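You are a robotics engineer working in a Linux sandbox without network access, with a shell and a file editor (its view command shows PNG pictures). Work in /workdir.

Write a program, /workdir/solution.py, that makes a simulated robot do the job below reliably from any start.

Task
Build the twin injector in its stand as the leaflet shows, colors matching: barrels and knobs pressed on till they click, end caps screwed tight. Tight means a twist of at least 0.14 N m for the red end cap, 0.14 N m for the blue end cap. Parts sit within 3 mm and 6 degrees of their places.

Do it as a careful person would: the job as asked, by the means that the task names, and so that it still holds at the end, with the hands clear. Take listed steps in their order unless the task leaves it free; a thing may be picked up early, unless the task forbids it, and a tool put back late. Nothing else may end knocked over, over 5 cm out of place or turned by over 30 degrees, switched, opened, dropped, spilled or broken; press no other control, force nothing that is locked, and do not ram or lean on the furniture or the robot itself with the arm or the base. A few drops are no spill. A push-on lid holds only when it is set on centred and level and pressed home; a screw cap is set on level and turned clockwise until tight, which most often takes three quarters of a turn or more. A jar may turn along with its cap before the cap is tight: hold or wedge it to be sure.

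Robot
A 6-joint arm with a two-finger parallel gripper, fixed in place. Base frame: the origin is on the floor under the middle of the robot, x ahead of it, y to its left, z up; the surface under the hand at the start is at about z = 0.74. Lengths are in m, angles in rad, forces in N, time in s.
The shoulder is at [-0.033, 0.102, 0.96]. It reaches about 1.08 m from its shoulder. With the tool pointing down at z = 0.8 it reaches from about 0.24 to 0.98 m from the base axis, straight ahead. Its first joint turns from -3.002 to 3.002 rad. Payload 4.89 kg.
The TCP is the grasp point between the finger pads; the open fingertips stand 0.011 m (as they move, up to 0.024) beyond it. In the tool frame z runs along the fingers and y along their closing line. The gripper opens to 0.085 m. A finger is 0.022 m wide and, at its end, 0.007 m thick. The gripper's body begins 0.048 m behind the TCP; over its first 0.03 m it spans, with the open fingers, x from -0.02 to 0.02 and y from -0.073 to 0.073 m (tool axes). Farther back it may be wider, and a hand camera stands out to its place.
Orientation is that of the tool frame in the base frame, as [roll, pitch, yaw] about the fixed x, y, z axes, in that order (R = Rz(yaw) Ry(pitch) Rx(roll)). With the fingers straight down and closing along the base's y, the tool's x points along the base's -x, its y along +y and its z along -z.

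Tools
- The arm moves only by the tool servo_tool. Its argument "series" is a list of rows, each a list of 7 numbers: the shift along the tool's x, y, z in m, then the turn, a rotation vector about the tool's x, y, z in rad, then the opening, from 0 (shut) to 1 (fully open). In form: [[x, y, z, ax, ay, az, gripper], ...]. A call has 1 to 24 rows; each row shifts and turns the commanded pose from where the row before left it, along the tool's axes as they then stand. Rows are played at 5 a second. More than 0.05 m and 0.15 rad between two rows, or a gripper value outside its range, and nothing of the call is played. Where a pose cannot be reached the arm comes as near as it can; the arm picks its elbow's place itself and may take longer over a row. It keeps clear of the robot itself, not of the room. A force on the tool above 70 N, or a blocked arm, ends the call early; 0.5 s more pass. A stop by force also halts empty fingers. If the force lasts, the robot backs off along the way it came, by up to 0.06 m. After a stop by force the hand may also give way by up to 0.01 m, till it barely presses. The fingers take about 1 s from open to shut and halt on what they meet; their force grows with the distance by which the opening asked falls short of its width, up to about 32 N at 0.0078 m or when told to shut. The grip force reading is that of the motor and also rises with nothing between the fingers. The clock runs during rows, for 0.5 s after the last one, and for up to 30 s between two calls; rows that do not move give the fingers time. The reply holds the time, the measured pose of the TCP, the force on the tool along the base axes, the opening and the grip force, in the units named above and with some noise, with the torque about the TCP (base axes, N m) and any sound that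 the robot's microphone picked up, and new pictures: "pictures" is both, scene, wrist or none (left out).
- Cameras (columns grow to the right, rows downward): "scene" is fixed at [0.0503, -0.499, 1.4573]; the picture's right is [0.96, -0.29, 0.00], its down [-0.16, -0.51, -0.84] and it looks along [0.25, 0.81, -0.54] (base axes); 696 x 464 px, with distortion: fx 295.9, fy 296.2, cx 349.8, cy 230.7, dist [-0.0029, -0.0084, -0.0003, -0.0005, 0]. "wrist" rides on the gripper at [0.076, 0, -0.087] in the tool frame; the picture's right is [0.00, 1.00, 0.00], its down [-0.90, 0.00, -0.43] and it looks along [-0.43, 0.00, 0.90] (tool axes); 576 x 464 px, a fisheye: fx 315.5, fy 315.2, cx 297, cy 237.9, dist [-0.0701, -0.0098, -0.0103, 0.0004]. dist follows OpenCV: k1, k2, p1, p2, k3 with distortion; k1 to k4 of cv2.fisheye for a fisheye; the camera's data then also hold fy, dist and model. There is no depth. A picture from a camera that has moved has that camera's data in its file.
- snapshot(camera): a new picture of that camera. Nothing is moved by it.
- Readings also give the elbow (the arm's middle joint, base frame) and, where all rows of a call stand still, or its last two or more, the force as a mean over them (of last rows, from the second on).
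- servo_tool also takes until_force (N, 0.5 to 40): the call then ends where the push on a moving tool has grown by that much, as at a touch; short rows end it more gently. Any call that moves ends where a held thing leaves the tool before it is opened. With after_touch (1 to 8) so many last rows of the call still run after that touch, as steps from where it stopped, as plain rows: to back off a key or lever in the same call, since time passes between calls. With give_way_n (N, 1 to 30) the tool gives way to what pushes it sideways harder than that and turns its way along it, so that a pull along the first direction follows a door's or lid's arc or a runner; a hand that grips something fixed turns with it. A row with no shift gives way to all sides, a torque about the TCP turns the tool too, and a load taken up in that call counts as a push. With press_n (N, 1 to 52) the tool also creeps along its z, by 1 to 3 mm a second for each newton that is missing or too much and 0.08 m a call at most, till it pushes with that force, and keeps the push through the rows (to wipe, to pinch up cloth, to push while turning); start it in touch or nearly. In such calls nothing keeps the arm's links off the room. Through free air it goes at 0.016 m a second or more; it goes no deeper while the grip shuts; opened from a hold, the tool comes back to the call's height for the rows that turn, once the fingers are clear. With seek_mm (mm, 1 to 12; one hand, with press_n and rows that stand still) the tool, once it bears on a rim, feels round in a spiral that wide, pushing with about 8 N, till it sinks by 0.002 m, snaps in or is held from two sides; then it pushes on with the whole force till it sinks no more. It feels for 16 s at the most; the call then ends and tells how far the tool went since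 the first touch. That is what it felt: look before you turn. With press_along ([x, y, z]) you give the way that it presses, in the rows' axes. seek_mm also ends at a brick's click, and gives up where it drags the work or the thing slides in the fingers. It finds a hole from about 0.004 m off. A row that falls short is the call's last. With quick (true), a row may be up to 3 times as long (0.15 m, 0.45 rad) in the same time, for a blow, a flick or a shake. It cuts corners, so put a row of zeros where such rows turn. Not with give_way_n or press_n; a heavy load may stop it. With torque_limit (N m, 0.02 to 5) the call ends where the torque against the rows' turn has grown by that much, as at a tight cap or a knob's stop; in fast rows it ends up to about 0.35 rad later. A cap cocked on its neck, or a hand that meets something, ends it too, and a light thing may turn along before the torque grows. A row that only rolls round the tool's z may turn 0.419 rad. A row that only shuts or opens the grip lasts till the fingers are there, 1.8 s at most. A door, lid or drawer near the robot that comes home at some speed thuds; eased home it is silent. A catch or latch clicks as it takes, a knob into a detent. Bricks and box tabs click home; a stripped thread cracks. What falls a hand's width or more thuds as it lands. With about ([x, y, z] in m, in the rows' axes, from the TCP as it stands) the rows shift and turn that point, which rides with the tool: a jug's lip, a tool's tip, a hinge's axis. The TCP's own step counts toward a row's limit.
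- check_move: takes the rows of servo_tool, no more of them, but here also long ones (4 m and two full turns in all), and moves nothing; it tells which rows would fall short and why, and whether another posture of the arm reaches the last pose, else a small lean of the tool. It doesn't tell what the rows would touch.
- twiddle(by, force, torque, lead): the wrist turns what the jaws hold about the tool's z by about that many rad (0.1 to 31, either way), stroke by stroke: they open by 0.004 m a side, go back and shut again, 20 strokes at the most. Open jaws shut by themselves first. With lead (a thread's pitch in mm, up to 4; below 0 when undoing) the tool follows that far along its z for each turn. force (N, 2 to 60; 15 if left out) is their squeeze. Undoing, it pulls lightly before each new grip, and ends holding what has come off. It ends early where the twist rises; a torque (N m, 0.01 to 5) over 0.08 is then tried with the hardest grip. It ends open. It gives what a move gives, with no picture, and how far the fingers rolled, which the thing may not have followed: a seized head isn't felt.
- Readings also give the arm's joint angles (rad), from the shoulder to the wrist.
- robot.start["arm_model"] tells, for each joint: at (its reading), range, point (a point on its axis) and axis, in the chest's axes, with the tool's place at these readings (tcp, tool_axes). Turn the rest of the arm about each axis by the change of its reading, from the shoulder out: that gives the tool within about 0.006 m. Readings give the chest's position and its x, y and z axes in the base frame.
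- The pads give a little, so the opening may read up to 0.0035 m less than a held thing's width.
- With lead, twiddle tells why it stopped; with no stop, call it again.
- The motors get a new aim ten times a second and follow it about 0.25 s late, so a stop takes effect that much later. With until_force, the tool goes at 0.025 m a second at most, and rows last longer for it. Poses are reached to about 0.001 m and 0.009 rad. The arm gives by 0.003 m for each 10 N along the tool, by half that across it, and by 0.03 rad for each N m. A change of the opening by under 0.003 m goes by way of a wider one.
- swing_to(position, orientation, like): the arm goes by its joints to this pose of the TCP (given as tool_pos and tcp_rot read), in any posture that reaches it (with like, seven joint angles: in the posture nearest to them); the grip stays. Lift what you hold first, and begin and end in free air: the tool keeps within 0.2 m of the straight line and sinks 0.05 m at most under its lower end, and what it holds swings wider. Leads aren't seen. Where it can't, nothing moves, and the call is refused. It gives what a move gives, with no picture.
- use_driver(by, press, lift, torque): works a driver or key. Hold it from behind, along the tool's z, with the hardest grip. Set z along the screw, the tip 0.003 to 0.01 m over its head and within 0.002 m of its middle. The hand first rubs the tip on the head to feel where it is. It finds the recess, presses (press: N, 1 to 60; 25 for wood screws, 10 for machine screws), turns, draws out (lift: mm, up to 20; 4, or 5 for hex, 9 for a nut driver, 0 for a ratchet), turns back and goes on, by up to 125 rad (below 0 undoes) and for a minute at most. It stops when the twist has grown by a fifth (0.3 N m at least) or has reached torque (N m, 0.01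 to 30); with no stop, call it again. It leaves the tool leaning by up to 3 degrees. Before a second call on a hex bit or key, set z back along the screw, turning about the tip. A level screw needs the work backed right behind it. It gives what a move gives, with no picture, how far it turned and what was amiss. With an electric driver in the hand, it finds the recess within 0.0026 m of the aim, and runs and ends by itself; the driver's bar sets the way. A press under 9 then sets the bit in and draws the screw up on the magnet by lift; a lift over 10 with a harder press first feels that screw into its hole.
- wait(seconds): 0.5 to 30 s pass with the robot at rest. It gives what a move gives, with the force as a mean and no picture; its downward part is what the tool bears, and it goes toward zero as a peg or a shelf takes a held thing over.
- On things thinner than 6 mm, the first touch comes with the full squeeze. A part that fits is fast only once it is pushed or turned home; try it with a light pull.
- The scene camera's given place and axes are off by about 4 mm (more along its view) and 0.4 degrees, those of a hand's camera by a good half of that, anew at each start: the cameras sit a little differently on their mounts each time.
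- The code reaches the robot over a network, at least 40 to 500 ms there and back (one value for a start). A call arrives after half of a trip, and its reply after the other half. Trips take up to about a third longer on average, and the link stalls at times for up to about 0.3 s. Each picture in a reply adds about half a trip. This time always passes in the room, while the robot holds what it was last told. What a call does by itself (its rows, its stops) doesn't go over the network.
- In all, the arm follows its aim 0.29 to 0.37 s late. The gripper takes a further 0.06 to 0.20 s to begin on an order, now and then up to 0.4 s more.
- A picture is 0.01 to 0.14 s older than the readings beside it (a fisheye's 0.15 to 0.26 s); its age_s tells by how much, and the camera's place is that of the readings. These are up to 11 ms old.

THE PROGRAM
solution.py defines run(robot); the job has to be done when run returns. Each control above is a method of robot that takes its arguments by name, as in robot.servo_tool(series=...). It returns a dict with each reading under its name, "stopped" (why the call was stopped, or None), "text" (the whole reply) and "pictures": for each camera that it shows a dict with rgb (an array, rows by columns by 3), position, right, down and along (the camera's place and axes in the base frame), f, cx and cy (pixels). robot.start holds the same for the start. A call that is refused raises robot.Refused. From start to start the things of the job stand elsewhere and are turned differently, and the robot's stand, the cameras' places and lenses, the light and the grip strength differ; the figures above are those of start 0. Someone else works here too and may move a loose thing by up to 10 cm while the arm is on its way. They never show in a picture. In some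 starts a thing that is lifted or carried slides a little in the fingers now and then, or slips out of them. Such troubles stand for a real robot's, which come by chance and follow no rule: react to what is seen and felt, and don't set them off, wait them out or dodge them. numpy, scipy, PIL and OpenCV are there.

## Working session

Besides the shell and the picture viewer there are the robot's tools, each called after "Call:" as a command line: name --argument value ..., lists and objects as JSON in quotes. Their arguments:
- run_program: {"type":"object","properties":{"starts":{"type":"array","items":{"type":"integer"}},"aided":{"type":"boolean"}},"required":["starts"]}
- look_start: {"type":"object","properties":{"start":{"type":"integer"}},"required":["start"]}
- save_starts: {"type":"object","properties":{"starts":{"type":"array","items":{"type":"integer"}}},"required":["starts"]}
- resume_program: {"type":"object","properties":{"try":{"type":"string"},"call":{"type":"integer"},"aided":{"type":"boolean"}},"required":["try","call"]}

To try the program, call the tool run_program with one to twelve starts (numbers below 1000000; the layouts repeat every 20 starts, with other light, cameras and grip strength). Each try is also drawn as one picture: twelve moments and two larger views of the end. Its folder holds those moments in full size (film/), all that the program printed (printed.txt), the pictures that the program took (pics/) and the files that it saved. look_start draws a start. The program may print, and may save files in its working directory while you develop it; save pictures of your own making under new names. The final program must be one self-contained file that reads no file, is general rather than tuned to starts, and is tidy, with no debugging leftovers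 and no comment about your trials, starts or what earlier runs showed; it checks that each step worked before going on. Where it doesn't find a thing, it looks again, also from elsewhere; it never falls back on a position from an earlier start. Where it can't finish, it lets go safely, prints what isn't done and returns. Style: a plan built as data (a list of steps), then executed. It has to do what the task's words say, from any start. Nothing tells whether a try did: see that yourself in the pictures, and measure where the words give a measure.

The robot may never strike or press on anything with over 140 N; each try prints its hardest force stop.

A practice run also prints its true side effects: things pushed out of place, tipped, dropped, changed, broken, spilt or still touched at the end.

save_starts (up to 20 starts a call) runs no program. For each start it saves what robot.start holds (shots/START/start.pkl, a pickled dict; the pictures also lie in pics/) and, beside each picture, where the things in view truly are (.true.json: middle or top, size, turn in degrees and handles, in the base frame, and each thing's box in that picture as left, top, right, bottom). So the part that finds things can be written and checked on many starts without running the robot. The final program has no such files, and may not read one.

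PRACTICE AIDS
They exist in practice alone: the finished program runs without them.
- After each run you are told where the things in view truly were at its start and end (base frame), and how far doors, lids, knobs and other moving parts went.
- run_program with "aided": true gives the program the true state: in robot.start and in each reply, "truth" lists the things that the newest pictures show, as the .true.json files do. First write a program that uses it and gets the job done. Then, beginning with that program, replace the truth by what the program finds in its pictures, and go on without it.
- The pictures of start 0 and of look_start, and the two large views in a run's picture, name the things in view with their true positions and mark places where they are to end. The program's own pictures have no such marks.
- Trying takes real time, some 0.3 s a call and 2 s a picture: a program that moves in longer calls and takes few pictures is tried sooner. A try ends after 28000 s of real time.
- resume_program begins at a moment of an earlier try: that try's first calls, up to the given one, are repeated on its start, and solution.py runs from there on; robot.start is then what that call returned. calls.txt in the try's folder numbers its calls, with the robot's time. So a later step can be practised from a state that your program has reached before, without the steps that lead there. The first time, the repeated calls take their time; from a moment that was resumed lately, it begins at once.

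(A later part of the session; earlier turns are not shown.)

```bash
cd /workdir; cat src/10_geometry.py src/20_shapes.py src/25_kinds.py
```

```text
import copy
import itertools
from dataclasses import dataclass, field
from functools import lru_cache, reduce

import cv2
import numpy as np
from scipy import ndimage
from scipy.optimize import least_squares
from scipy.spatial import ConvexHull, cKDTree
from scipy.spatial.transform import Rotation

MM = 1e-3
BENCH = 0.74
X, Y, Z = np.eye(3)


# ---------------------------------------------------------------- poses (4 x 4 matrices)

def pose(p=(0, 0, 0), R=np.eye(3)):
    T = np.eye(4)
    T[:3, :3], T[:3, 3] = R, p
    return T


def rot(vector):
    return Rotation.from_rotvec(vector).as_matrix()


def rotvec(R):
    return Rotation.from_matrix(R).as_rotvec()


def inv(T):
    return pose(-T[:3, :3].T @ T[:3, 3], T[:3, :3].T)


def apply(T, points):
    return np.asarray(points, float) @ T[:3, :3].T + T[:3, 3]


def shifted(T, by):
    return pose(T[:3, 3] + by, T[:3, :3])


def turned(T, vector, about):
    """T after a turn by a rotation vector about a point."""
    R = rot(vector)
    return pose(about + R @ (T[:3, 3] - about), R @ T[:3, :3])


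def between(a, b, step, turn=0.14):
    """Poses on the straight way from a to b, b the last of them."""
    shift, vector = b[:3, 3] - a[:3, 3], rotvec(a[:3, :3].T @ b[:3, :3])
    n = max(1, int(np.ceil(max(np.linalg.norm(shift) / step, np.linalg.norm(vector) / turn))))
    return [pose(a[:3, 3] + shift * i / n, a[:3, :3] @ rot(vector * i / n)) for i in range(1, n + 1)]


def unit(v):
    return v / (np.linalg.norm(v, axis=-1, keepdims=True) + 1e-12)


def wrap(angle):
    return (angle + np.pi) % (2 * np.pi) - np.pi


def heading(v):
    return np.arctan2(v[..., 1], v[..., 0])


def slant(T):
    """The angle between a pose's z and the vertical."""
    return np.arccos(np.clip(T[2, 2], -1, 1))


def raising(up):
    """The shortest turn that brings a direction to the vertical."""
    axis = np.cross(up, Z)
    return rot(np.arccos(np.clip(unit(np.array(up))[2], -1, 1)) * (unit(axis) if np.linalg.norm(axis) > 1e-9 else Y))


def hand_axes(yaw, lean=0.0):
    """Fingers down, the camera looking toward yaw, the fingers leaning that way by lean."""
    return rot(yaw * Z) @ rot(-lean * Y) @ np.diag([-1.0, 1.0, -1.0])


# ---------------------------------------------------------------- solids

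RED, BLUE, GOLD, DARK, STEEL, WOOD, PINE, HOLE, CHROME, ELSE = range(10)
FAR = 35 * MM


def span(a, b, n):
    return np.linspace(a, b, max(2, int(np.ceil(n)) + 1))


def outside(*excess):
    """The distance from a solid (below zero within it), given how far points stand out along each of its axes."""
    return np.sqrt(sum(np.maximum(e, 0) ** 2 for e in excess)) + np.minimum(reduce(np.maximum, excess), 0)


class Box:
    """A box from corner lo to corner hi, in mm."""

    def __init__(self, color, lo, hi):
        self.color = color
        self.lo, self.hi = np.minimum(lo, hi) * MM, np.maximum(lo, hi) * MM

    def moved(self, by):
        return Box(self.color, (self.lo + by) / MM, (self.hi + by) / MM)

    def cast(self, eye, rays):
        """How far along each ray it is hit (inf: not at all)."""
        step = 1 / np.where(np.abs(rays) < 1e-9, 1e-9, rays)
        a, b = (self.lo - eye) * step, (self.hi - eye) * step
        near, far = np.minimum(a, b).max(-1), np.maximum(a, b).min(-1)
        return np.where((near <= far) & (near > 0), near, np.inf)

    def distance(self, points):
        return outside(*(np.maximum(lo - p, p - hi) for p, lo, hi in zip(points.T, self.lo, self.hi)))

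    def edges(self, eye, step):
        """Points and tangents along what may show as its outline."""
        for axis in range(3):
            if self.hi[axis] - self.lo[axis] > 3 * step:
                along = span(self.lo[axis] + step, self.hi[axis] - step, (self.hi - self.lo)[axis] / step - 2)
                others = [i for i in range(3) if i != axis]
                for corner in itertools.product(*zip(self.lo[others], self.hi[others])):
                    points = np.zeros((len(along), 3))
                    points[:, axis], points[:, others] = along, corner
                    yield points, np.tile(np.eye(3)[axis], (len(along), 1))

    def skin(self, step):
        """Points all over it."""
        axes = [span(a, b, (b - a) / step) for a, b in zip(self.lo, self.hi)]
        points = np.stack(np.meshgrid(*axes), -1).reshape(-1, 3)
        return points[self.distance(points) > -1e-6]


class Drum:
    """A cylinder or cone along z at (x, y), from height z0 and radius r0 to z1 and r1, in mm."""

    def __init__(self, color, z0, z1, r0, r1=None, x=0.0, y=0.0):
        self.color = color
        self.z, self.r = np.array([z0, z1]) * MM, np.array([r0, r0 if r1 is None else r1]) * MM
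        self.centre = np.array([x, y, 0]) * MM

    def moved(self, by):
        return Drum(self.color, *(self.z + by[2]) / MM, *self.r / MM, *(self.centre + by)[:2] / MM)

    def cast(self, eye, rays):
        o = np.broadcast_to(eye - self.centre, rays.shape)
        slope = (self.r[1] - self.r[0]) / (self.z[1] - self.z[0])
        r, dr = self.r[0] + slope * (o[:, 2] - self.z[0]), slope * rays[:, 2]
        a = (rays[:, :2] ** 2).sum(1) - dr ** 2
        b = (o[:, :2] * rays[:, :2]).sum(1) - r * dr
        c = (o[:, :2] ** 2).sum(1) - r ** 2
        best = np.full(len(rays), np.inf)
        with np.errstate(invalid="ignore", divide="ignore"):
            t = (-b - np.sqrt(b * b - a * c)) / a
            z = o[:, 2] + t * rays[:, 2]
            best = np.where((t > 0) & (z >= self.z[0]) & (z <= self.z[1]), t, best)
            for z, radius in zip(self.z, self.r):
                t = (z - o[:, 2]) / rays[:, 2]
                inside = ((o[:, :2] + t[:, None] * rays[:, :2]) ** 2).sum(1) <= radius ** 2
                best = np.where(inside & (t > 0) & (t < best), t, best)
        return best

    def distance(self, points):
        x, y, z = (points - self.centre).T
        return outside(np.hypot(x, y) - np.interp(z, self.z, self.r), np.maximum(self.z[0] - z, z - self.z[1]))

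    def ring(self, z, radius, step):
        a = span(0, 2 * np.pi, max(8, 2 * np.pi * radius / step))[:-1]
        out = np.stack([np.cos(a), np.sin(a), 0 * a], 1)
        return self.centre + z * Z + radius * out, np.cross(Z, out)

    def edges(self, eye, step):
        length = self.z[1] - self.z[0]
        yield self.ring(self.z[1], self.r[1], step)
        if length > MM:
            yield self.ring(self.z[0], self.r[0], step)
        o = eye - self.centre
        distance = np.hypot(o[0], o[1])
        if length > 3 * step and distance > 1.05 * self.r.max():
            share = span(0, 1, length / step)[1:-1, None]
            for side in (-1, 1):
                out = rot((heading(o) + side * np.arccos(self.r.mean() / distance)) * Z)[:, 0]
                a, b = (self.centre + z * Z + r * out for z, r in zip(self.z, self.r))
                yield a + share * (b - a), np.tile(unit(b - a), (len(share), 1))

    def skin(self, step):
        shares = span(0, 1, (self.z[1] - self.z[0]) / step)
        rings = [self.ring(z, r, step)[0] for z, r in zip(np.interp(shares, [0, 1], self.z),
                                                          np.interp(shares, [0, 1], self.r))]
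        return np.concatenate(rings + [self.ring(self.z[1], self.r[1] / 2, step)[0]])


class Shape:
    """A part's solids, with its origin in the middle of its underside."""

    def __init__(self, *solids, step=6 * MM):
        self.solids = solids
        skins = [s.skin(step) for s in solids]
        self.skin = np.concatenate(skins)
        self.los, self.his = np.array([s.min(0) for s in skins]), np.array([s.max(0) for s in skins])
        self.bounds = Box(ELSE, self.los.min(0) / MM, self.his.max(0) / MM)
        self.middle = (self.bounds.lo + self.bounds.hi) / 2
        self.corners = self.skin[ConvexHull(self.skin).vertices]

    def distance(self, points):
        return np.min([s.distance(points) for s in self.solids], 0)

    def gap(self, T, points):
        """How near points come to the shape at pose T, FAR at the most."""
        local, least = apply(inv(T), points), FAR
        local = local[self.bounds.distance(local) < FAR]
        if not len(local):
            return FAR
        bounds = outside(*np.maximum(self.los - local.max(0), local.min(0) - self.his).T)
        for i in np.argsort(bounds):
            if bounds[i] < max(least, 0):
                least = min(least, self.solids[i].distance(local).min())
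        return least

    def apart(self, a, b):
        """How far the shape's corners are at the most from pose a to pose b."""
        return np.linalg.norm(apply(a, self.corners) - apply(b, self.corners), axis=1).max()

    def lowest(self, T):
        return apply(T, self.corners)[:, 2].min()

    def highest(self, T):
        return apply(T, self.corners)[:, 2].max()

    def cast(self, eye, rays):
        """The distance and the color that each ray meets (ELSE where it misses)."""
        distances = np.stack([s.cast(eye, rays) for s in self.solids])
        colors = np.array([s.color for s in self.solids])[distances.argmin(0)]
        nearest = distances.min(0)
        return nearest, np.where(np.isfinite(nearest), colors, ELSE)

    def edges(self, eye, step):
        points, tangents = zip(*(e for s in self.solids for e in s.edges(eye, step)))
        return np.concatenate(points), np.concatenate(tangents)


# ---------------------------------------------------------------- the parts and the hand

PITCH = 36
SIDES = {"red": (RED, -1), "blue": (BLUE, 1)}

STAND = Shape(
    Box(DARK, (-84.8, -54.8, 0), (84.8, 54.8, 11.7)),
    *(Box(color, (38.2 * s, -50.8, 11.7), (65.8 * s, -34.5, 11.8)) for color, s in SIDES.values()),
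    *(Box(DARK, (40 * s, -28, 11.7), (65 * s, 28, 52)) for _, s in SIDES.values()))

BLOCK = Shape(
    Drum(CHROME, 0, 20, 7),
    Box(STEEL, (-58.6, -21.7, 20), (58.6, 21.7, 48)),
    *(Drum(color, 48, 48.05, 20.45, x=PITCH * s) for color, s in SIDES.values()),
    *(Drum(STEEL, 48.05, 48.1, 12.8, x=PITCH * s) for _, s in SIDES.values()),
    *(Box(color, (27.7 * s, -21.75, 35), (44.3 * s, 21.75, 44)) for color, s in SIDES.values()))

BARRELS = {side: Shape(Drum(color, 0, 15, 10), Drum(color, 15, 119, 18.93), Drum(HOLE, 119, 119.05, 16.4))
           for side, (color, _) in SIDES.items()}

CAPS = {side: Shape(Drum(color, 0, 17.7, 22.75, 23.15), Drum(HOLE, 17.7, 17.75, 5.5))
        for side, (color, _) in SIDES.items()}

PLUNGER = Shape(Drum(CHROME, 0, 15.3, 14.35), Drum(STEEL, 15.3, 17.3, 14.35),
                Drum(CHROME, 17.3, 135.3, 4.45), Drum(CHROME, 135.3, 154.4, 3))

YOKE = Shape(Box(GOLD, (-55.7, -11.75, 0), (55.7, 11.75, 12.3)),
             *(Drum(HOLE, -0.05, 12.35, 3.6, x=PITCH * s) for s in (-1, 1)))

KNOB = Shape(Drum(HOLE, 0, 10.5, 11.5, 13.7), Drum(HOLE, 10.5, 20.3, 13.7, 12.1), Drum(DARK, 20.3, 23.5, 12.1, 1))

BOARD = Shape(Box(PINE, (-100, -90, 0), (100, 90, 22)),
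              Drum(HOLE, 22, 22.05, 8, y=-50), *(Drum(HOLE, 22, 22.05, 10.5, x=50 * s, y=45) for s in (-1, 1)))

LEAFLET = Shape(Box(STEEL, (-210, 0, 0), (210, 4, 300)))

WALL = Shape(Box(ELSE, (-700, 0, 0), (700, 1, 420)), step=20 * MM)


def fingertip(width):
    """How far beyond the TCP the fingers end at an opening."""
    return np.sqrt(0.0571 ** 2 - (width / 2 - 0.0049) ** 2) - 0.032


def finger_boxes(width):
    """The fingers, their links and the palm at an opening, in the tool frame."""
    w, tip = width / 2 / MM, fingertip(width) / MM
    boxes = [Box(DARK, (-20, -28, -95), (20, 28, -48))]
    for s in (-1, 1):
        boxes += [Box(DARK, (-11, s * w, tip - 38), (11, s * (w + 7), tip)),
                  Box(DARK, (-8, s * w, tip - 38), (8, s * (w + 12), tip - 18)),
                  Box(DARK, (-14, s * (w + 1), tip - 56), (14, s * (w + 24), tip - 37))]
        for share in np.linspace(0, 1, 6):
            y, z = (w + 8) * (1 - share) + 13 * share, (tip - 50) * (1 - share) - 82 * share
            boxes.append(Box(DARK, (-20, s * (y - 6), z - 6), (20, s * (y + 6), z + 6)))
            y, z = (w + 24) * (1 - share) + (52 + w / 4) * share, (tip - 44) * (1 - share) + (-66 - w / 2) * share
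            boxes.append(Box(DARK, (-14, s * (y - 8), z - 7), (14, s * (y + 7), z + 7)))
    return boxes


@lru_cache(maxsize=None)
def hand(width):
    """The fingers at an opening, and with some room to spare the gripper's body, its plug and the camera."""
    return Shape(*finger_boxes(width), Drum(DARK, -240, -88, 46), Box(DARK, (-63, -27, -125), (-35, 27, -71)),
                 Box(DARK, (35, -13, -127), (70, 13, -90)), Box(DARK, (57, -20, -119), (105, 20, -73)))


@dataclass(frozen=True)
class Grip:
    """The fingers pinch a part across an axis, at a point of it, and reach so far past that point."""
    point: tuple
    width: float
    depth: float
    across: int = 1


@dataclass(eq=False)
class Kind:
    """rests: for each way that it can lie, its axis that points up and how many lifts that is from upright."""
    name: str
    shape: Shape
    rests: list
    grips: list = ()
    round: bool = False
    count: int = 1


def tipped(degrees, toward=X):
    return np.cos(np.radians(degrees)) * Z + np.sin(np.radians(degrees)) * toward


ROUND_RESTS = [(Z, 0), (X, 1), (-Z, 2)]
BAR_RESTS = [(Z, 0), (X, 1), (-X, 1), (Y, 2), (-Y, 2), (-Z, 2)]

KINDS = {kind.name: kind for kind in [
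    Kind("leaflet", LEAFLET, [(tipped(30, -Y), 0)]),
    Kind("stand", STAND, [(Z, 0)]),
    Kind("board", BOARD, [(Z, 0)]),
    Kind("block", BLOCK, BAR_RESTS + [(tipped(21 * s), 0) for s in (-1, 1)] + [(tipped(54 * s, Y), 2) for s in (-1, 1)],
         [Grip((x, 0, 34), 43.4, 16) for x in (0, -14, 14, -36, 36)] + [Grip((x, 0, 34), 28, 14, 2) for x in (-36, 36)]),
    *(Kind(f"{side} barrel", BARRELS[side], ROUND_RESTS, [Grip((0, 0, z), 38, 14) for z in (91, 75, 55)], True)
      for side in SIDES),
    *(Kind(f"{side} cap", CAPS[side], ROUND_RESTS, [Grip((0, 0, 11), 46.3, 6)], True) for side in SIDES),
    Kind("yoke", YOKE, [(Z, 0), (X, 1), (Y, 2)],
         [Grip((x, 0, 8), 23.5, 4.5) for x in (0, -14, 14, -36, 36)] + [Grip((36, 0, 6), 12.3, 6, 2)]),
    Kind("plunger", PLUNGER, [(Z, 0), (tipped(94.7), 1)], [Grip((0, 0, z), 8.9, 14) for z in (124, 90, 50)], True, 2),
    Kind("knob", KNOB, ROUND_RESTS[:2], [Grip((0, 0, 10.5), 27.3, 7.5)], True, 2)]}
```

```bash
cd /workdir; cat src/30_vision.py src/40_search.py
```

```text
# ---------------------------------------------------------------- pictures

GAMMA = 2.2


def soft(x, lo, hi):
    """0 at lo, rising evenly to 1 at hi."""
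    return np.clip((x - lo) / (hi - lo), 0, 1)


def chroma(rgb):
    logs = np.log(rgb.astype(np.float32) + 8)
    return logs[..., 0] - logs[..., 1], logs[..., 2] - logs[..., 1], logs[..., 1]


def sample(image, uv, mode=cv2.INTER_LINEAR):
    """The image's values at pixel places (zero outside it)."""
    flat = np.asarray(uv, np.float32).reshape(-1, 2)
    padded = np.pad(flat, ((0, -len(flat) % 1024), (0, 0))).reshape(-1, 1024, 2)
    values = cv2.remap(image, padded, None, mode)
    return values.reshape(-1, *image.shape[2:])[:len(flat)].reshape(*uv.shape[:-1], *image.shape[2:])


@dataclass
class Optics:
    """What is learnt about the hand camera: its mount's error and the bench's color in it."""
    mount: np.ndarray = field(default_factory=lambda: np.zeros(6))
    wood: np.ndarray = field(default_factory=lambda: np.array([0.27, -0.43]))

    def learn_color(self, replies):
        a, b, light = chroma(np.stack([r["pictures"]["wrist"]["rgb"][:280:4, ::4] for r in replies]))
        woody = (a > 0.08) & (a < 0.6) & (b < -0.2) & (b > -0.9) & (light > 4.0)
        if woody.sum() > 500:
            self.wood = np.array([np.median(a[woody]), np.median(b[woody])])


def tool_pose(reply):
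    return pose(reply["tool_pos"], Rotation.from_euler("xyz", reply["tcp_rot"]).as_matrix())


class View:
    """One picture of the hand camera."""

    def __init__(self, reply, optics):
        picture = reply["pictures"]["wrist"]
        self.tool, self.width, self.rgb = tool_pose(reply), reply["width"], picture["rgb"]
        axes = np.stack([picture["right"], picture["down"], picture["along"]], 1)
        self.given = pose(picture["position"], Rotation.from_matrix(axes).as_matrix())
        self.focal, self.centre = np.array([picture["f"], picture["fy"]]), np.array([picture["cx"], picture["cy"]])
        self.lens = np.r_[picture["dist"][:4][::-1], 1.0]
        self.light = (self.rgb.astype(np.float32) / 255) ** GAMMA
        self.mount(optics.mount)
        self.classify(optics.wood)
        self.clear = self.unhidden()

    def mount(self, error):
        T = self.given @ pose(error[:3], rot(error[3:6]))
        self.eye, self.axes = T[:3, 3], T[:3, :3]

    def classify(self, wood):
        """self.odds[row, column, color]: how well a pixel fits each color."""
        a, b, light = chroma(cv2.GaussianBlur(self.rgb.astype(np.float32), (0, 0), 0.6))
        a, b = a - wood[0], b - wood[1]
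        woody = soft(np.abs(a - 0.03), 0.26, 0.16) * soft(b, 0.25, 0.15) * soft(b, -0.4, -0.25)
        lit = (woody > 0.9) & (light > 3.9)
        light = light - (np.median(light[lit]) if lit.sum() > 3000 else 4.95)
        blue = soft(b - a, 0.9, 1.25)
        red = soft(a + 0.6 * b, 0.25, 0.5) * soft(a, 0.05, 0.25)
        neutral = soft(b - a, 0.25, 0.5) * (1 - blue) * soft(a, 0.05, -0.08)
        odds = np.ones(a.shape + (ELSE + 1,), np.float32)
        odds[..., RED], odds[..., BLUE], odds[..., WOOD] = red, blue, woody * soft(light, -1.3, -0.8)
        odds[..., GOLD] = soft(b + 0.8 * a, -0.17, -0.33)
        odds[..., PINE] = woody * soft(a + b, 0.0, -0.07)
        odds[..., DARK] = neutral * soft(light, -0.1, -0.5)
        odds[..., STEEL] = neutral * soft(light, -0.85, -0.45)
        odds[..., HOLE] = soft(light, -0.2, -0.8)
        self.odds = odds.astype(np.float16)

    def unhidden(self):
        """The pixels inside the lens's circle that the fingers leave free."""
        mask = np.zeros(self.rgb.shape[:2], np.uint8)
        cv2.circle(mask, tuple(int(c) for c in self.centre), int(self.focal[0] * 0.93), 1, -1)
        return self.masked(mask, finger_boxes(self.width), self.tool, 5)

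    def masked(self, mask, solids, T, size):
        for solid in solids:
            uv = self.project(apply(T, solid.skin(10 * MM)))
            uv = uv[np.abs(uv - self.centre).max(1) < 600]
            if len(uv) > 2:
                cv2.fillConvexPoly(mask, cv2.convexHull(np.round(uv).astype(np.int32)), 0)
        return cv2.erode(mask, np.ones((size, size), np.uint8), borderValue=0)

    def past(self, load):
        """The same view without the pixels that a held part covers."""
        view = copy.copy(self)
        if load:
            view.clear = self.masked(self.clear.copy(), load.shape.solids, self.tool @ load.pose, 9)
        return view

    def project(self, points):
        q = (points - self.eye) @ self.axes
        radius = np.hypot(q[..., 0], q[..., 1]) + 1e-12
        angle = np.arctan2(radius, q[..., 2])
        bent = np.where(angle < 1.3, angle * np.polyval(self.lens, angle * angle), 9.0)
        return q[..., :2] * (bent / radius)[..., None] * self.focal + self.centre

    def rays(self, uv):
        m = (uv - self.centre) / self.focal
        bent = np.linalg.norm(m, axis=-1) + 1e-12
        angle = bent
        for _ in range(8):
            angle = bent / np.polyval(self.lens, np.minimum(angle * angle, 1.7))
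        return np.concatenate([m * (np.sin(angle) / bent)[..., None], np.cos(angle)[..., None]], -1) @ self.axes.T

    def on_level(self, uv, z):
        rays = self.rays(uv)
        return self.eye + rays * ((z - self.eye[2]) / rays[..., 2])[..., None]

    def sees(self, points):
        return sample(self.clear, self.project(points), cv2.INTER_NEAREST) > 0

    def odds_at(self, uv):
        column = np.clip(np.round(uv[..., 0]).astype(int), 0, self.odds.shape[1] - 1)
        row = np.clip(np.round(uv[..., 1]).astype(int), 0, self.odds.shape[0] - 1)
        return self.odds[row, column].astype(np.float32)


# ---------------------------------------------------------------- the camera's mount, from the bench's grain

def grain_matches(views, centre):
    """Rows (view, view, pixel, pixel) for spots of the bench's grain that two views show."""
    ticks = np.arange(-0.36, 0.36, MM)
    plane = np.stack(np.meshgrid(centre[0] + ticks, centre[1] + ticks, [BENCH]), -1)[:, :, 0]
    flats = []
    for view in views:
        uv = view.project(plane).astype(np.float32)
        bare = (view.odds[..., WOOD] > 0.8).astype(np.uint8) * view.clear
        bare = cv2.remap(bare, uv, None, cv2.INTER_NEAREST) * (unit(view.eye - plane)[..., 2] > 0.62)
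        tone = np.log(cv2.remap(view.rgb[..., 1].astype(np.float32), uv, None, cv2.INTER_CUBIC).clip(0) + 8)
        tone = cv2.GaussianBlur(tone, (0, 0), 1.0) - cv2.GaussianBlur(tone, (0, 0), 4.0)
        flats.append((np.clip(128 + 1500 * tone, 0, 255).astype(np.uint8),
                      cv2.erode(bare.astype(np.uint8), np.ones((29, 29), np.uint8), borderValue=0)))
    rows = []
    for i, j in itertools.combinations(range(len(views)), 2):
        (first, bare_first), (second, bare_second) = flats[i], flats[j]
        both = bare_first & bare_second
        spots = cv2.goodFeaturesToTrack(first, 80, 0.03, 16, mask=both, blockSize=13) if both.sum() > 2000 else None
        if spots is None:
            continue
        found, ok, _ = cv2.calcOpticalFlowPyrLK(first, second, spots, None, winSize=(23, 23), maxLevel=2)
        for a, b in zip(spots[ok > 0], found[ok > 0]):
            if np.linalg.norm(a - b) < 12:
                patches = [cv2.getRectSubPix(image, (23, 23), tuple(map(float, p))).ravel()
                           for image, p in ((first, a), (second, b))]
                if np.corrcoef(*patches)[0, 1] > 0.75:
                    rows.append([i, j, *views[i].project(plane[0, 0] + np.r_[a, 0] * MM),
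                                 *views[j].project(plane[0, 0] + np.r_[b, 0] * MM)])
    return np.array(rows).reshape(-1, 6)


def calibrate(views, centre):
    """The mount's error that makes the views agree on the grain of the bench."""
    rows = grain_matches(views, centre)

    def misses(x):
        points, pixels = np.zeros((len(rows), 3)), np.zeros((len(rows), 2))
        for k, view in enumerate(views):
            view.mount(x[:6] * MM)
            points[rows[:, 0] == k] = view.on_level(rows[rows[:, 0] == k, 2:4], BENCH + x[6] * MM)
        for k, view in enumerate(views):
            pixels[rows[:, 1] == k] = view.project(points[rows[:, 1] == k])
        return np.r_[(pixels - rows[:, 4:]).ravel(), x * 0.05]

    result = least_squares(misses, np.zeros(7), loss="soft_l1", f_scale=0.3)
    result = least_squares(misses, result.x, loss="cauchy", f_scale=0.4)
    return result.x * MM


# ---------------------------------------------------------------- fitting a shape to edges

@dataclass
class Fit:
    pose: np.ndarray
    support: float
    count: int


class Trace:
    """A shape's outline in one view, with the picture's edges across each of its points."""

    def __init__(self, shape, T, view, reach, others):
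        local = inv(T)
        eye = apply(local, view.eye)
        pixel = np.linalg.norm(eye - shape.middle) / view.focal[0]
        points, tangents = shape.edges(eye, max(2.5 * pixel, 1.0 * MM))
        world = apply(T, points)
        uv = view.project(world)
        along = view.project(apply(T, points + 1e-4 * tangents)) - uv
        normal = unit(along)[:, ::-1] * [1, -1]
        distance = np.linalg.norm(points - eye, axis=1)
        sides = [shape.cast(eye, view.rays(uv + s * 0.4 * normal) @ T[:3, :3]) for s in (-1, 1)]
        colors = np.stack([color for _, color in sides], 1)
        keep = (colors[:, 0] != colors[:, 1]) & (np.minimum(sides[0][0], sides[1][0]) > distance - 8 * MM)
        keep &= np.linalg.norm(along, axis=1) > 0.2e-4 / pixel
        for s in (-2, 2):
            keep &= sample(view.clear, uv + s * normal, cv2.INTER_NEAREST) > 0
        for other, where in others:
            rays = unit(world - view.eye) @ where[:3, :3]
            keep &= other.cast(apply(inv(where), view.eye), rays)[0] > distance - 2 * MM
        self.view, self.points, self.normal, self.colors = view, points[keep], normal[keep], colors[keep]
        self.uv = uv[keep]
        self.offsets = np.arange(-reach, reach + 0.1, 0.5)
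        if len(self.points):
            self.search(reach)

    def search(self, reach):
        """self.merit: how much each offset looks like the edge; self.exact: that edge's exact offset."""
        wide = np.arange(-reach - 5, reach + 5.1, 0.5)
        line = self.uv[:, None] + wide[:, None] * self.normal[:, None]
        sideways = self.normal[:, None, ::-1] * [1, -1]
        profile = sum(sample(self.view.light, line + s * sideways, cv2.INTER_CUBIC) for s in (-0.8, 0, 0.8)) / 3
        profile *= 255 / GAMMA * (profile.mean(1, keepdims=True).clip(0) + 0.005) ** (1 / GAMMA - 1)
        slope = np.linalg.norm(ndimage.gaussian_filter1d(profile, 1.3, axis=1, order=1), axis=2) * 2

        def beside(values, pixels):
            return values[:, 10 + round(2 * pixels):][:, :len(self.offsets)]

        before, here, after = (beside(slope, pixels) for pixels in (-0.5, 0, 0.5))
        peak = (here >= before) & (here > after)
        self.exact = self.offsets + peak * 0.25 * (after - before) / np.maximum(2 * here - before - after, 1e-6)
        odds = self.view.odds_at(line)
        match = 1.0
        for side, way in enumerate((-1, 1)):
            own = odds[np.arange(len(line)), :, self.colors[:, side]]
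            plain = (self.colors[:, 1 - side] == ELSE) & (self.colors[:, side] != CHROME)
            inside = np.maximum(beside(own, 2 * way), 0.8 * plain[:, None] * beside(own, 5 * way))
            match = match * inside * (1 - 0.7 * plain[:, None] * beside(own, -2 * way))
        free = beside(sample(self.view.clear, line, cv2.INTER_NEAREST), 0)
        self.merit = peak * free * match * here / (here + 12) * soft(here, 2, 5)

    def jacobian(self, T, pivot):
        """Pixels across the outline for each shift and each turn about the pivot."""
        world = apply(T, self.points)
        pull = np.stack([((self.view.project(world + 1e-5 * e) - self.uv) * self.normal).sum(1) / 1e-5
                         for e in np.eye(3)], 1)
        return np.hstack([pull, np.cross(world - pivot, pull)])


def fit(shape, T, views, sigma, others=(), reaches=(10, 5, 3), pivot=None, axes=np.eye(3)):
    """The pose near T at which the shape's outline lies on the views' edges.

    sigma: how far T may be off, in shifts along the axes and turns about them at the pivot (a point of the shape).
    """
    pivot = shape.middle if pivot is None else pivot
    frame = np.kron(np.eye(2), axes) * sigma
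    total = np.zeros(6)
    for reach in reaches:
        traces = [t for t in (Trace(shape, T, view, reach, others) for view in views) if len(t.points)]
        if not traces:
            return Fit(T, 0.0, 0)
        about = apply(T, pivot)
        J = np.concatenate([t.jacobian(T, about) for t in traces]) @ frame
        merit, exact = np.concatenate([t.merit for t in traces]), np.concatenate([t.exact for t in traces])
        rows, step = np.arange(len(J)), np.zeros(6)
        for spread in np.geomspace(reach, max(0.5, reach / 5), 8):
            liking = merit / (1 + ((exact - (J @ step)[:, None]) / spread) ** 2) ** 2
            best = liking.argmax(1)
            weight = liking[rows, best]
            step = np.linalg.solve(J.T @ (J * weight[:, None]) + np.eye(6), J.T @ (weight * exact[rows, best]) - total)
        total += step
        move = frame @ step
        T = shifted(turned(T, move[3:], about), move[:3])
    met = (np.abs(exact[rows, best] - J @ step) < 1.0) * soft(merit[rows, best], 0.05, 0.3)
    return Fit(T, float(met.mean()), len(met))


# ---------------------------------------------------------------- finding things

CELL, LAYER, LAYERS = 4 * MM, 8 * MM, 20


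@dataclass(eq=False)
class Thing:
    kind: Kind
    pose: np.ndarray

    @property
    def shape(self):
        return self.kind.shape

    @property
    def middle(self):
        return apply(self.pose, self.shape.middle)

    @property
    def skin(self):
        return apply(self.pose, self.shape.skin)


def resting(shape, up):
    """The pose at which a shape lies on z = 0 with that axis up and its middle over the origin."""
    T = pose(R=raising(up))
    return shifted(T, -np.r_[apply(T, shape.middle)[:2], shape.lowest(T)])


@lru_cache(maxsize=None)
def template(kind, rest):
    """A resting pose, and the spots round it where each color should (weight over 0) or should not show."""
    T = resting(kind.shape, kind.rests[rest][0])
    corners = apply(T, kind.shape.corners)
    size = np.ptp(corners, axis=0).max()
    rim, step = 10 * MM + size / 20, max(CELL, size / 45)
    ticks = [np.arange(lo - rim, hi + rim, step) for lo, hi in zip(corners.min(0)[:2], corners.max(0)[:2])]
    heights = np.arange(0.5, min(LAYERS, corners[:, 2].max() / LAYER + 0.8)) * LAYER
    spots = np.stack(np.meshgrid(*ticks, heights), -1).reshape(-1, 3)
    local = apply(inv(T), spots)
    near = kind.shape.distance(local) < 1.5 * rim
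    spots, local = spots[near], local[near]
    rays = [-Z @ T[:3, :3]] + [-tipped(28, rot(a * Z)[:, 0]) @ T[:3, :3] for a in np.arange(6) * np.pi / 3]
    seen = np.stack([kind.shape.cast(local - ray, np.tile(ray, (len(local), 1)))[1] for ray in rays], 1)
    seen[seen == ELSE] = WOOD
    shares = {color: (seen == color).mean(1) for color in range(CHROME)}
    colors = [c for c in shares if (shares[c] > 0.5).sum() > 2 and (c != WOOD or not shares[PINE].any())]
    random, cues = np.random.default_rng(0), []
    for color in colors:
        for sign, chosen in ((1, shares[color] >= 0.7 * shares[color].max()), (-1, shares[color] < 0.1)):
            picks = random.permutation(np.flatnonzero(chosen))[:40]
            cues += [(*spots[i], color, sign / len(picks) / len(colors)) for i in picks]
    cues = np.array(cues)
    main = max((c for c in colors if c != WOOD), key=lambda c: shares[c].sum())
    strong = spots[shares[main] >= 0.8 * shares[main].max()]
    anchor = strong[np.linalg.norm(strong - strong.mean(0), axis=1).argmin()]
    cues[:, :2] -= anchor[:2]
    return shifted(T, -anchor * [1, 1, 0]), cues, main, int(anchor[2] / LAYER)


class Volume:
    """How well the views agree on each color, cell by cell over the bench."""

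    def __init__(self, views, centre, radius):
        ticks = np.arange(-radius, radius, CELL)
        self.grid = np.stack(np.meshgrid(centre[0] + ticks, centre[1] + ticks, [BENCH]), -1)[:, :, 0].astype(np.float32)
        self.bare = self.agreed(views, self.grid)[..., WOOD] > 0.6
        labels, _ = ndimage.label(ndimage.binary_opening(self.bare, iterations=3))
        self.bench = np.zeros(self.bare.shape, np.uint8)
        if labels.any():
            largest = labels == np.bincount(labels[labels > 0]).argmax()
            cv2.fillConvexPoly(self.bench, cv2.convexHull(np.argwhere(largest)[:, ::-1].astype(np.int32)), 1)
        wide = ndimage.binary_dilation(self.bench, iterations=12)
        self.odds = np.zeros((CHROME, LAYERS + 3) + self.bare.shape, np.uint8)
        for layer in range(LAYERS):
            self.odds[:, layer, wide] = 255 * self.agreed(views, self.grid[wide] + (layer + 0.5) * LAYER * Z).T

    @staticmethod
    def agreed(views, points):
        total, weights = np.zeros(points.shape[:-1] + (CHROME,), np.float32), np.full(points.shape[:-1], 0.3)
        for view in views:
            distance = np.linalg.norm(points - view.eye, axis=-1)
            near = distance < 0.75
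            if near.any():
                uv = view.project(points[near])
                weight = sample(view.clear, uv, cv2.INTER_NEAREST) / distance[near] ** 2
                total[near] += view.odds_at(uv)[:, :CHROME] * weight[:, None]
                weights[near] += weight
        return total / weights[..., None]

    def covered(self, things, margin):
        """The cells under the things."""
        mask = np.zeros(self.bare.shape, np.uint8)
        for thing in things:
            corners = (apply(thing.pose, thing.shape.corners) - self.grid[0, 0])[:, :2] / CELL
            cv2.fillConvexPoly(mask, cv2.convexHull(np.round(corners).astype(np.int32)), 1)
        return ndimage.distance_transform_edt(mask == 0) * CELL <= margin if things else mask > 0

    def proposals(self, kind, rest, cells, floor, most):
        """The best scores and poses for a thing that rests so many layers over these cells."""
        T, cues, main, layer = template(kind, rest)
        stride = 1 + int(np.ptp(cues[:, :2]) / 0.12)
        rows, columns = np.nonzero((cells & (self.odds[main, layer + floor] > 90))[::stride, ::stride])
        rows, columns = rows * stride, columns * stride
        plain = kind.round and abs(kind.rests[rest][0][2]) == 1
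        yaws = np.zeros(1) if plain else np.radians(np.arange(0, 360, 8))
        scores = np.zeros((len(rows), len(yaws)))
        for k, yaw in enumerate(yaws):
            dx, dy = np.round(cues[:, :3] @ rot(yaw * Z)[:2].T / CELL).astype(int).T
            start = np.ravel_multi_index((cues[:, 3].astype(int), (cues[:, 2] / LAYER).astype(int) + floor, 0, 0),
                                         self.odds.shape)
            index = (start + dy * self.bare.shape[1] + dx) + (rows * self.bare.shape[1] + columns)[:, None]
            scores[:, k] = self.odds.take(index, mode="clip") @ cues[:, 4].astype(np.float32) / 255
        found = []
        while len(found) < most and scores.max(initial=0) > 0.15:
            i, k = np.unravel_index(scores.argmax(), scores.shape)
            place = self.grid[rows[i], columns[i]] + floor * LAYER * Z
            found.append((scores[i, k], pose(place, rot(yaws[k] * Z)) @ T))
            scores[np.ix_(np.hypot(rows - rows[i], columns - columns[i]) < 5 * stride,
                          np.abs(wrap(yaws - yaws[k])) < 1.0)] = 0
        return found


ON_BENCH = np.array([6 * MM, 6 * MM, 0.2 * MM, 0.001, 0.001, 0.1])
ANYHOW = np.array([4 * MM, 4 * MM, 3 * MM, 0.06, 0.06, 0.06])


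def views_of(shape, T, views, most=5):
    """The nearest views that show some of the shape."""
    corners = apply(T, shape.corners)
    showing = [view for view in views if view.sees(corners).mean() > 0.3]
    return sorted(showing, key=lambda view: np.linalg.norm(view.eye - corners.mean(0)))[:most]


def blockers(things, T):
    return [(t.shape, t.pose) for t in things if np.linalg.norm(t.middle - T[:3, 3]) < 0.3]


def locate(kind, T, views, things):
    """A fit near T: as it would lie on the bench, unless the views show it leaning or raised."""
    views, others = views_of(kind.shape, T, views), blockers(things, T)
    flat = fit(kind.shape, T, views, ON_BENCH, others)
    if len(views) < 2:
        return flat
    free = fit(kind.shape, flat.pose, views, ANYHOW, others)
    height, skin = kind.shape.lowest(free.pose) - BENCH, apply(free.pose, kind.shape.skin)
    borne = height > -3 * MM and min([height] + [t.shape.gap(t.pose, skin) for t in things]) < 3 * MM
    return free if borne and free.support > flat.support + 0.08 else flat


def overlaps(shape, T, things):
    core = apply(T, 0.2 * shape.middle + 0.8 * shape.skin[::1 + len(shape.skin) // 300])
    return any((t.shape.distance(apply(inv(t.pose), core)) < 0).mean() > 0.2 for t in things)


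def search(kind, wanted, volume, views, known):
    """Up to so many things of a kind that the views show besides the known ones."""
    cells = (volume.bench > 0) & ~volume.covered([t for t in known if t.kind.name == "leaflet"], 0)
    raised = volume.covered([t for t in known if t.kind.name == "board"], 0)
    guesses = [(score + (0.2 if lifts == 0 else 0), T) for rest, (_, lifts) in enumerate(kind.rests)
               for floor, where in ((0, cells), (3, raised)) for score, T in volume.proposals(kind, rest, where, floor, 8)]
    guesses.sort(key=lambda guess: -guess[0])
    found = []
    for _ in range(wanted + 4):
        guesses = [guess for guess in guesses if not overlaps(kind.shape, guess[1], known + found)]
        if len(found) == wanted or not guesses:
            break
        middles = np.array([apply(T, kind.shape.middle) for _, T in guesses])
        rivals = [i for i, (score, _) in enumerate(guesses)
                  if score > guesses[0][0] - 0.25 and np.linalg.norm(middles[i] - middles[0]) < 0.07][:6]
        fits = [(guesses[i][0], locate(kind, guesses[i][1], views, known + found)) for i in rivals]
        for f in fits: note(kind, *f)
        _, best = max(fits, key=lambda f: f[0] + f[1].support)
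        if best.support > 0.35 and not overlaps(kind.shape, best.pose, known + found):
            found.append(Thing(kind, best.pose))
        guesses = [guess for i, guess in enumerate(guesses) if i not in rivals]
    return found
```

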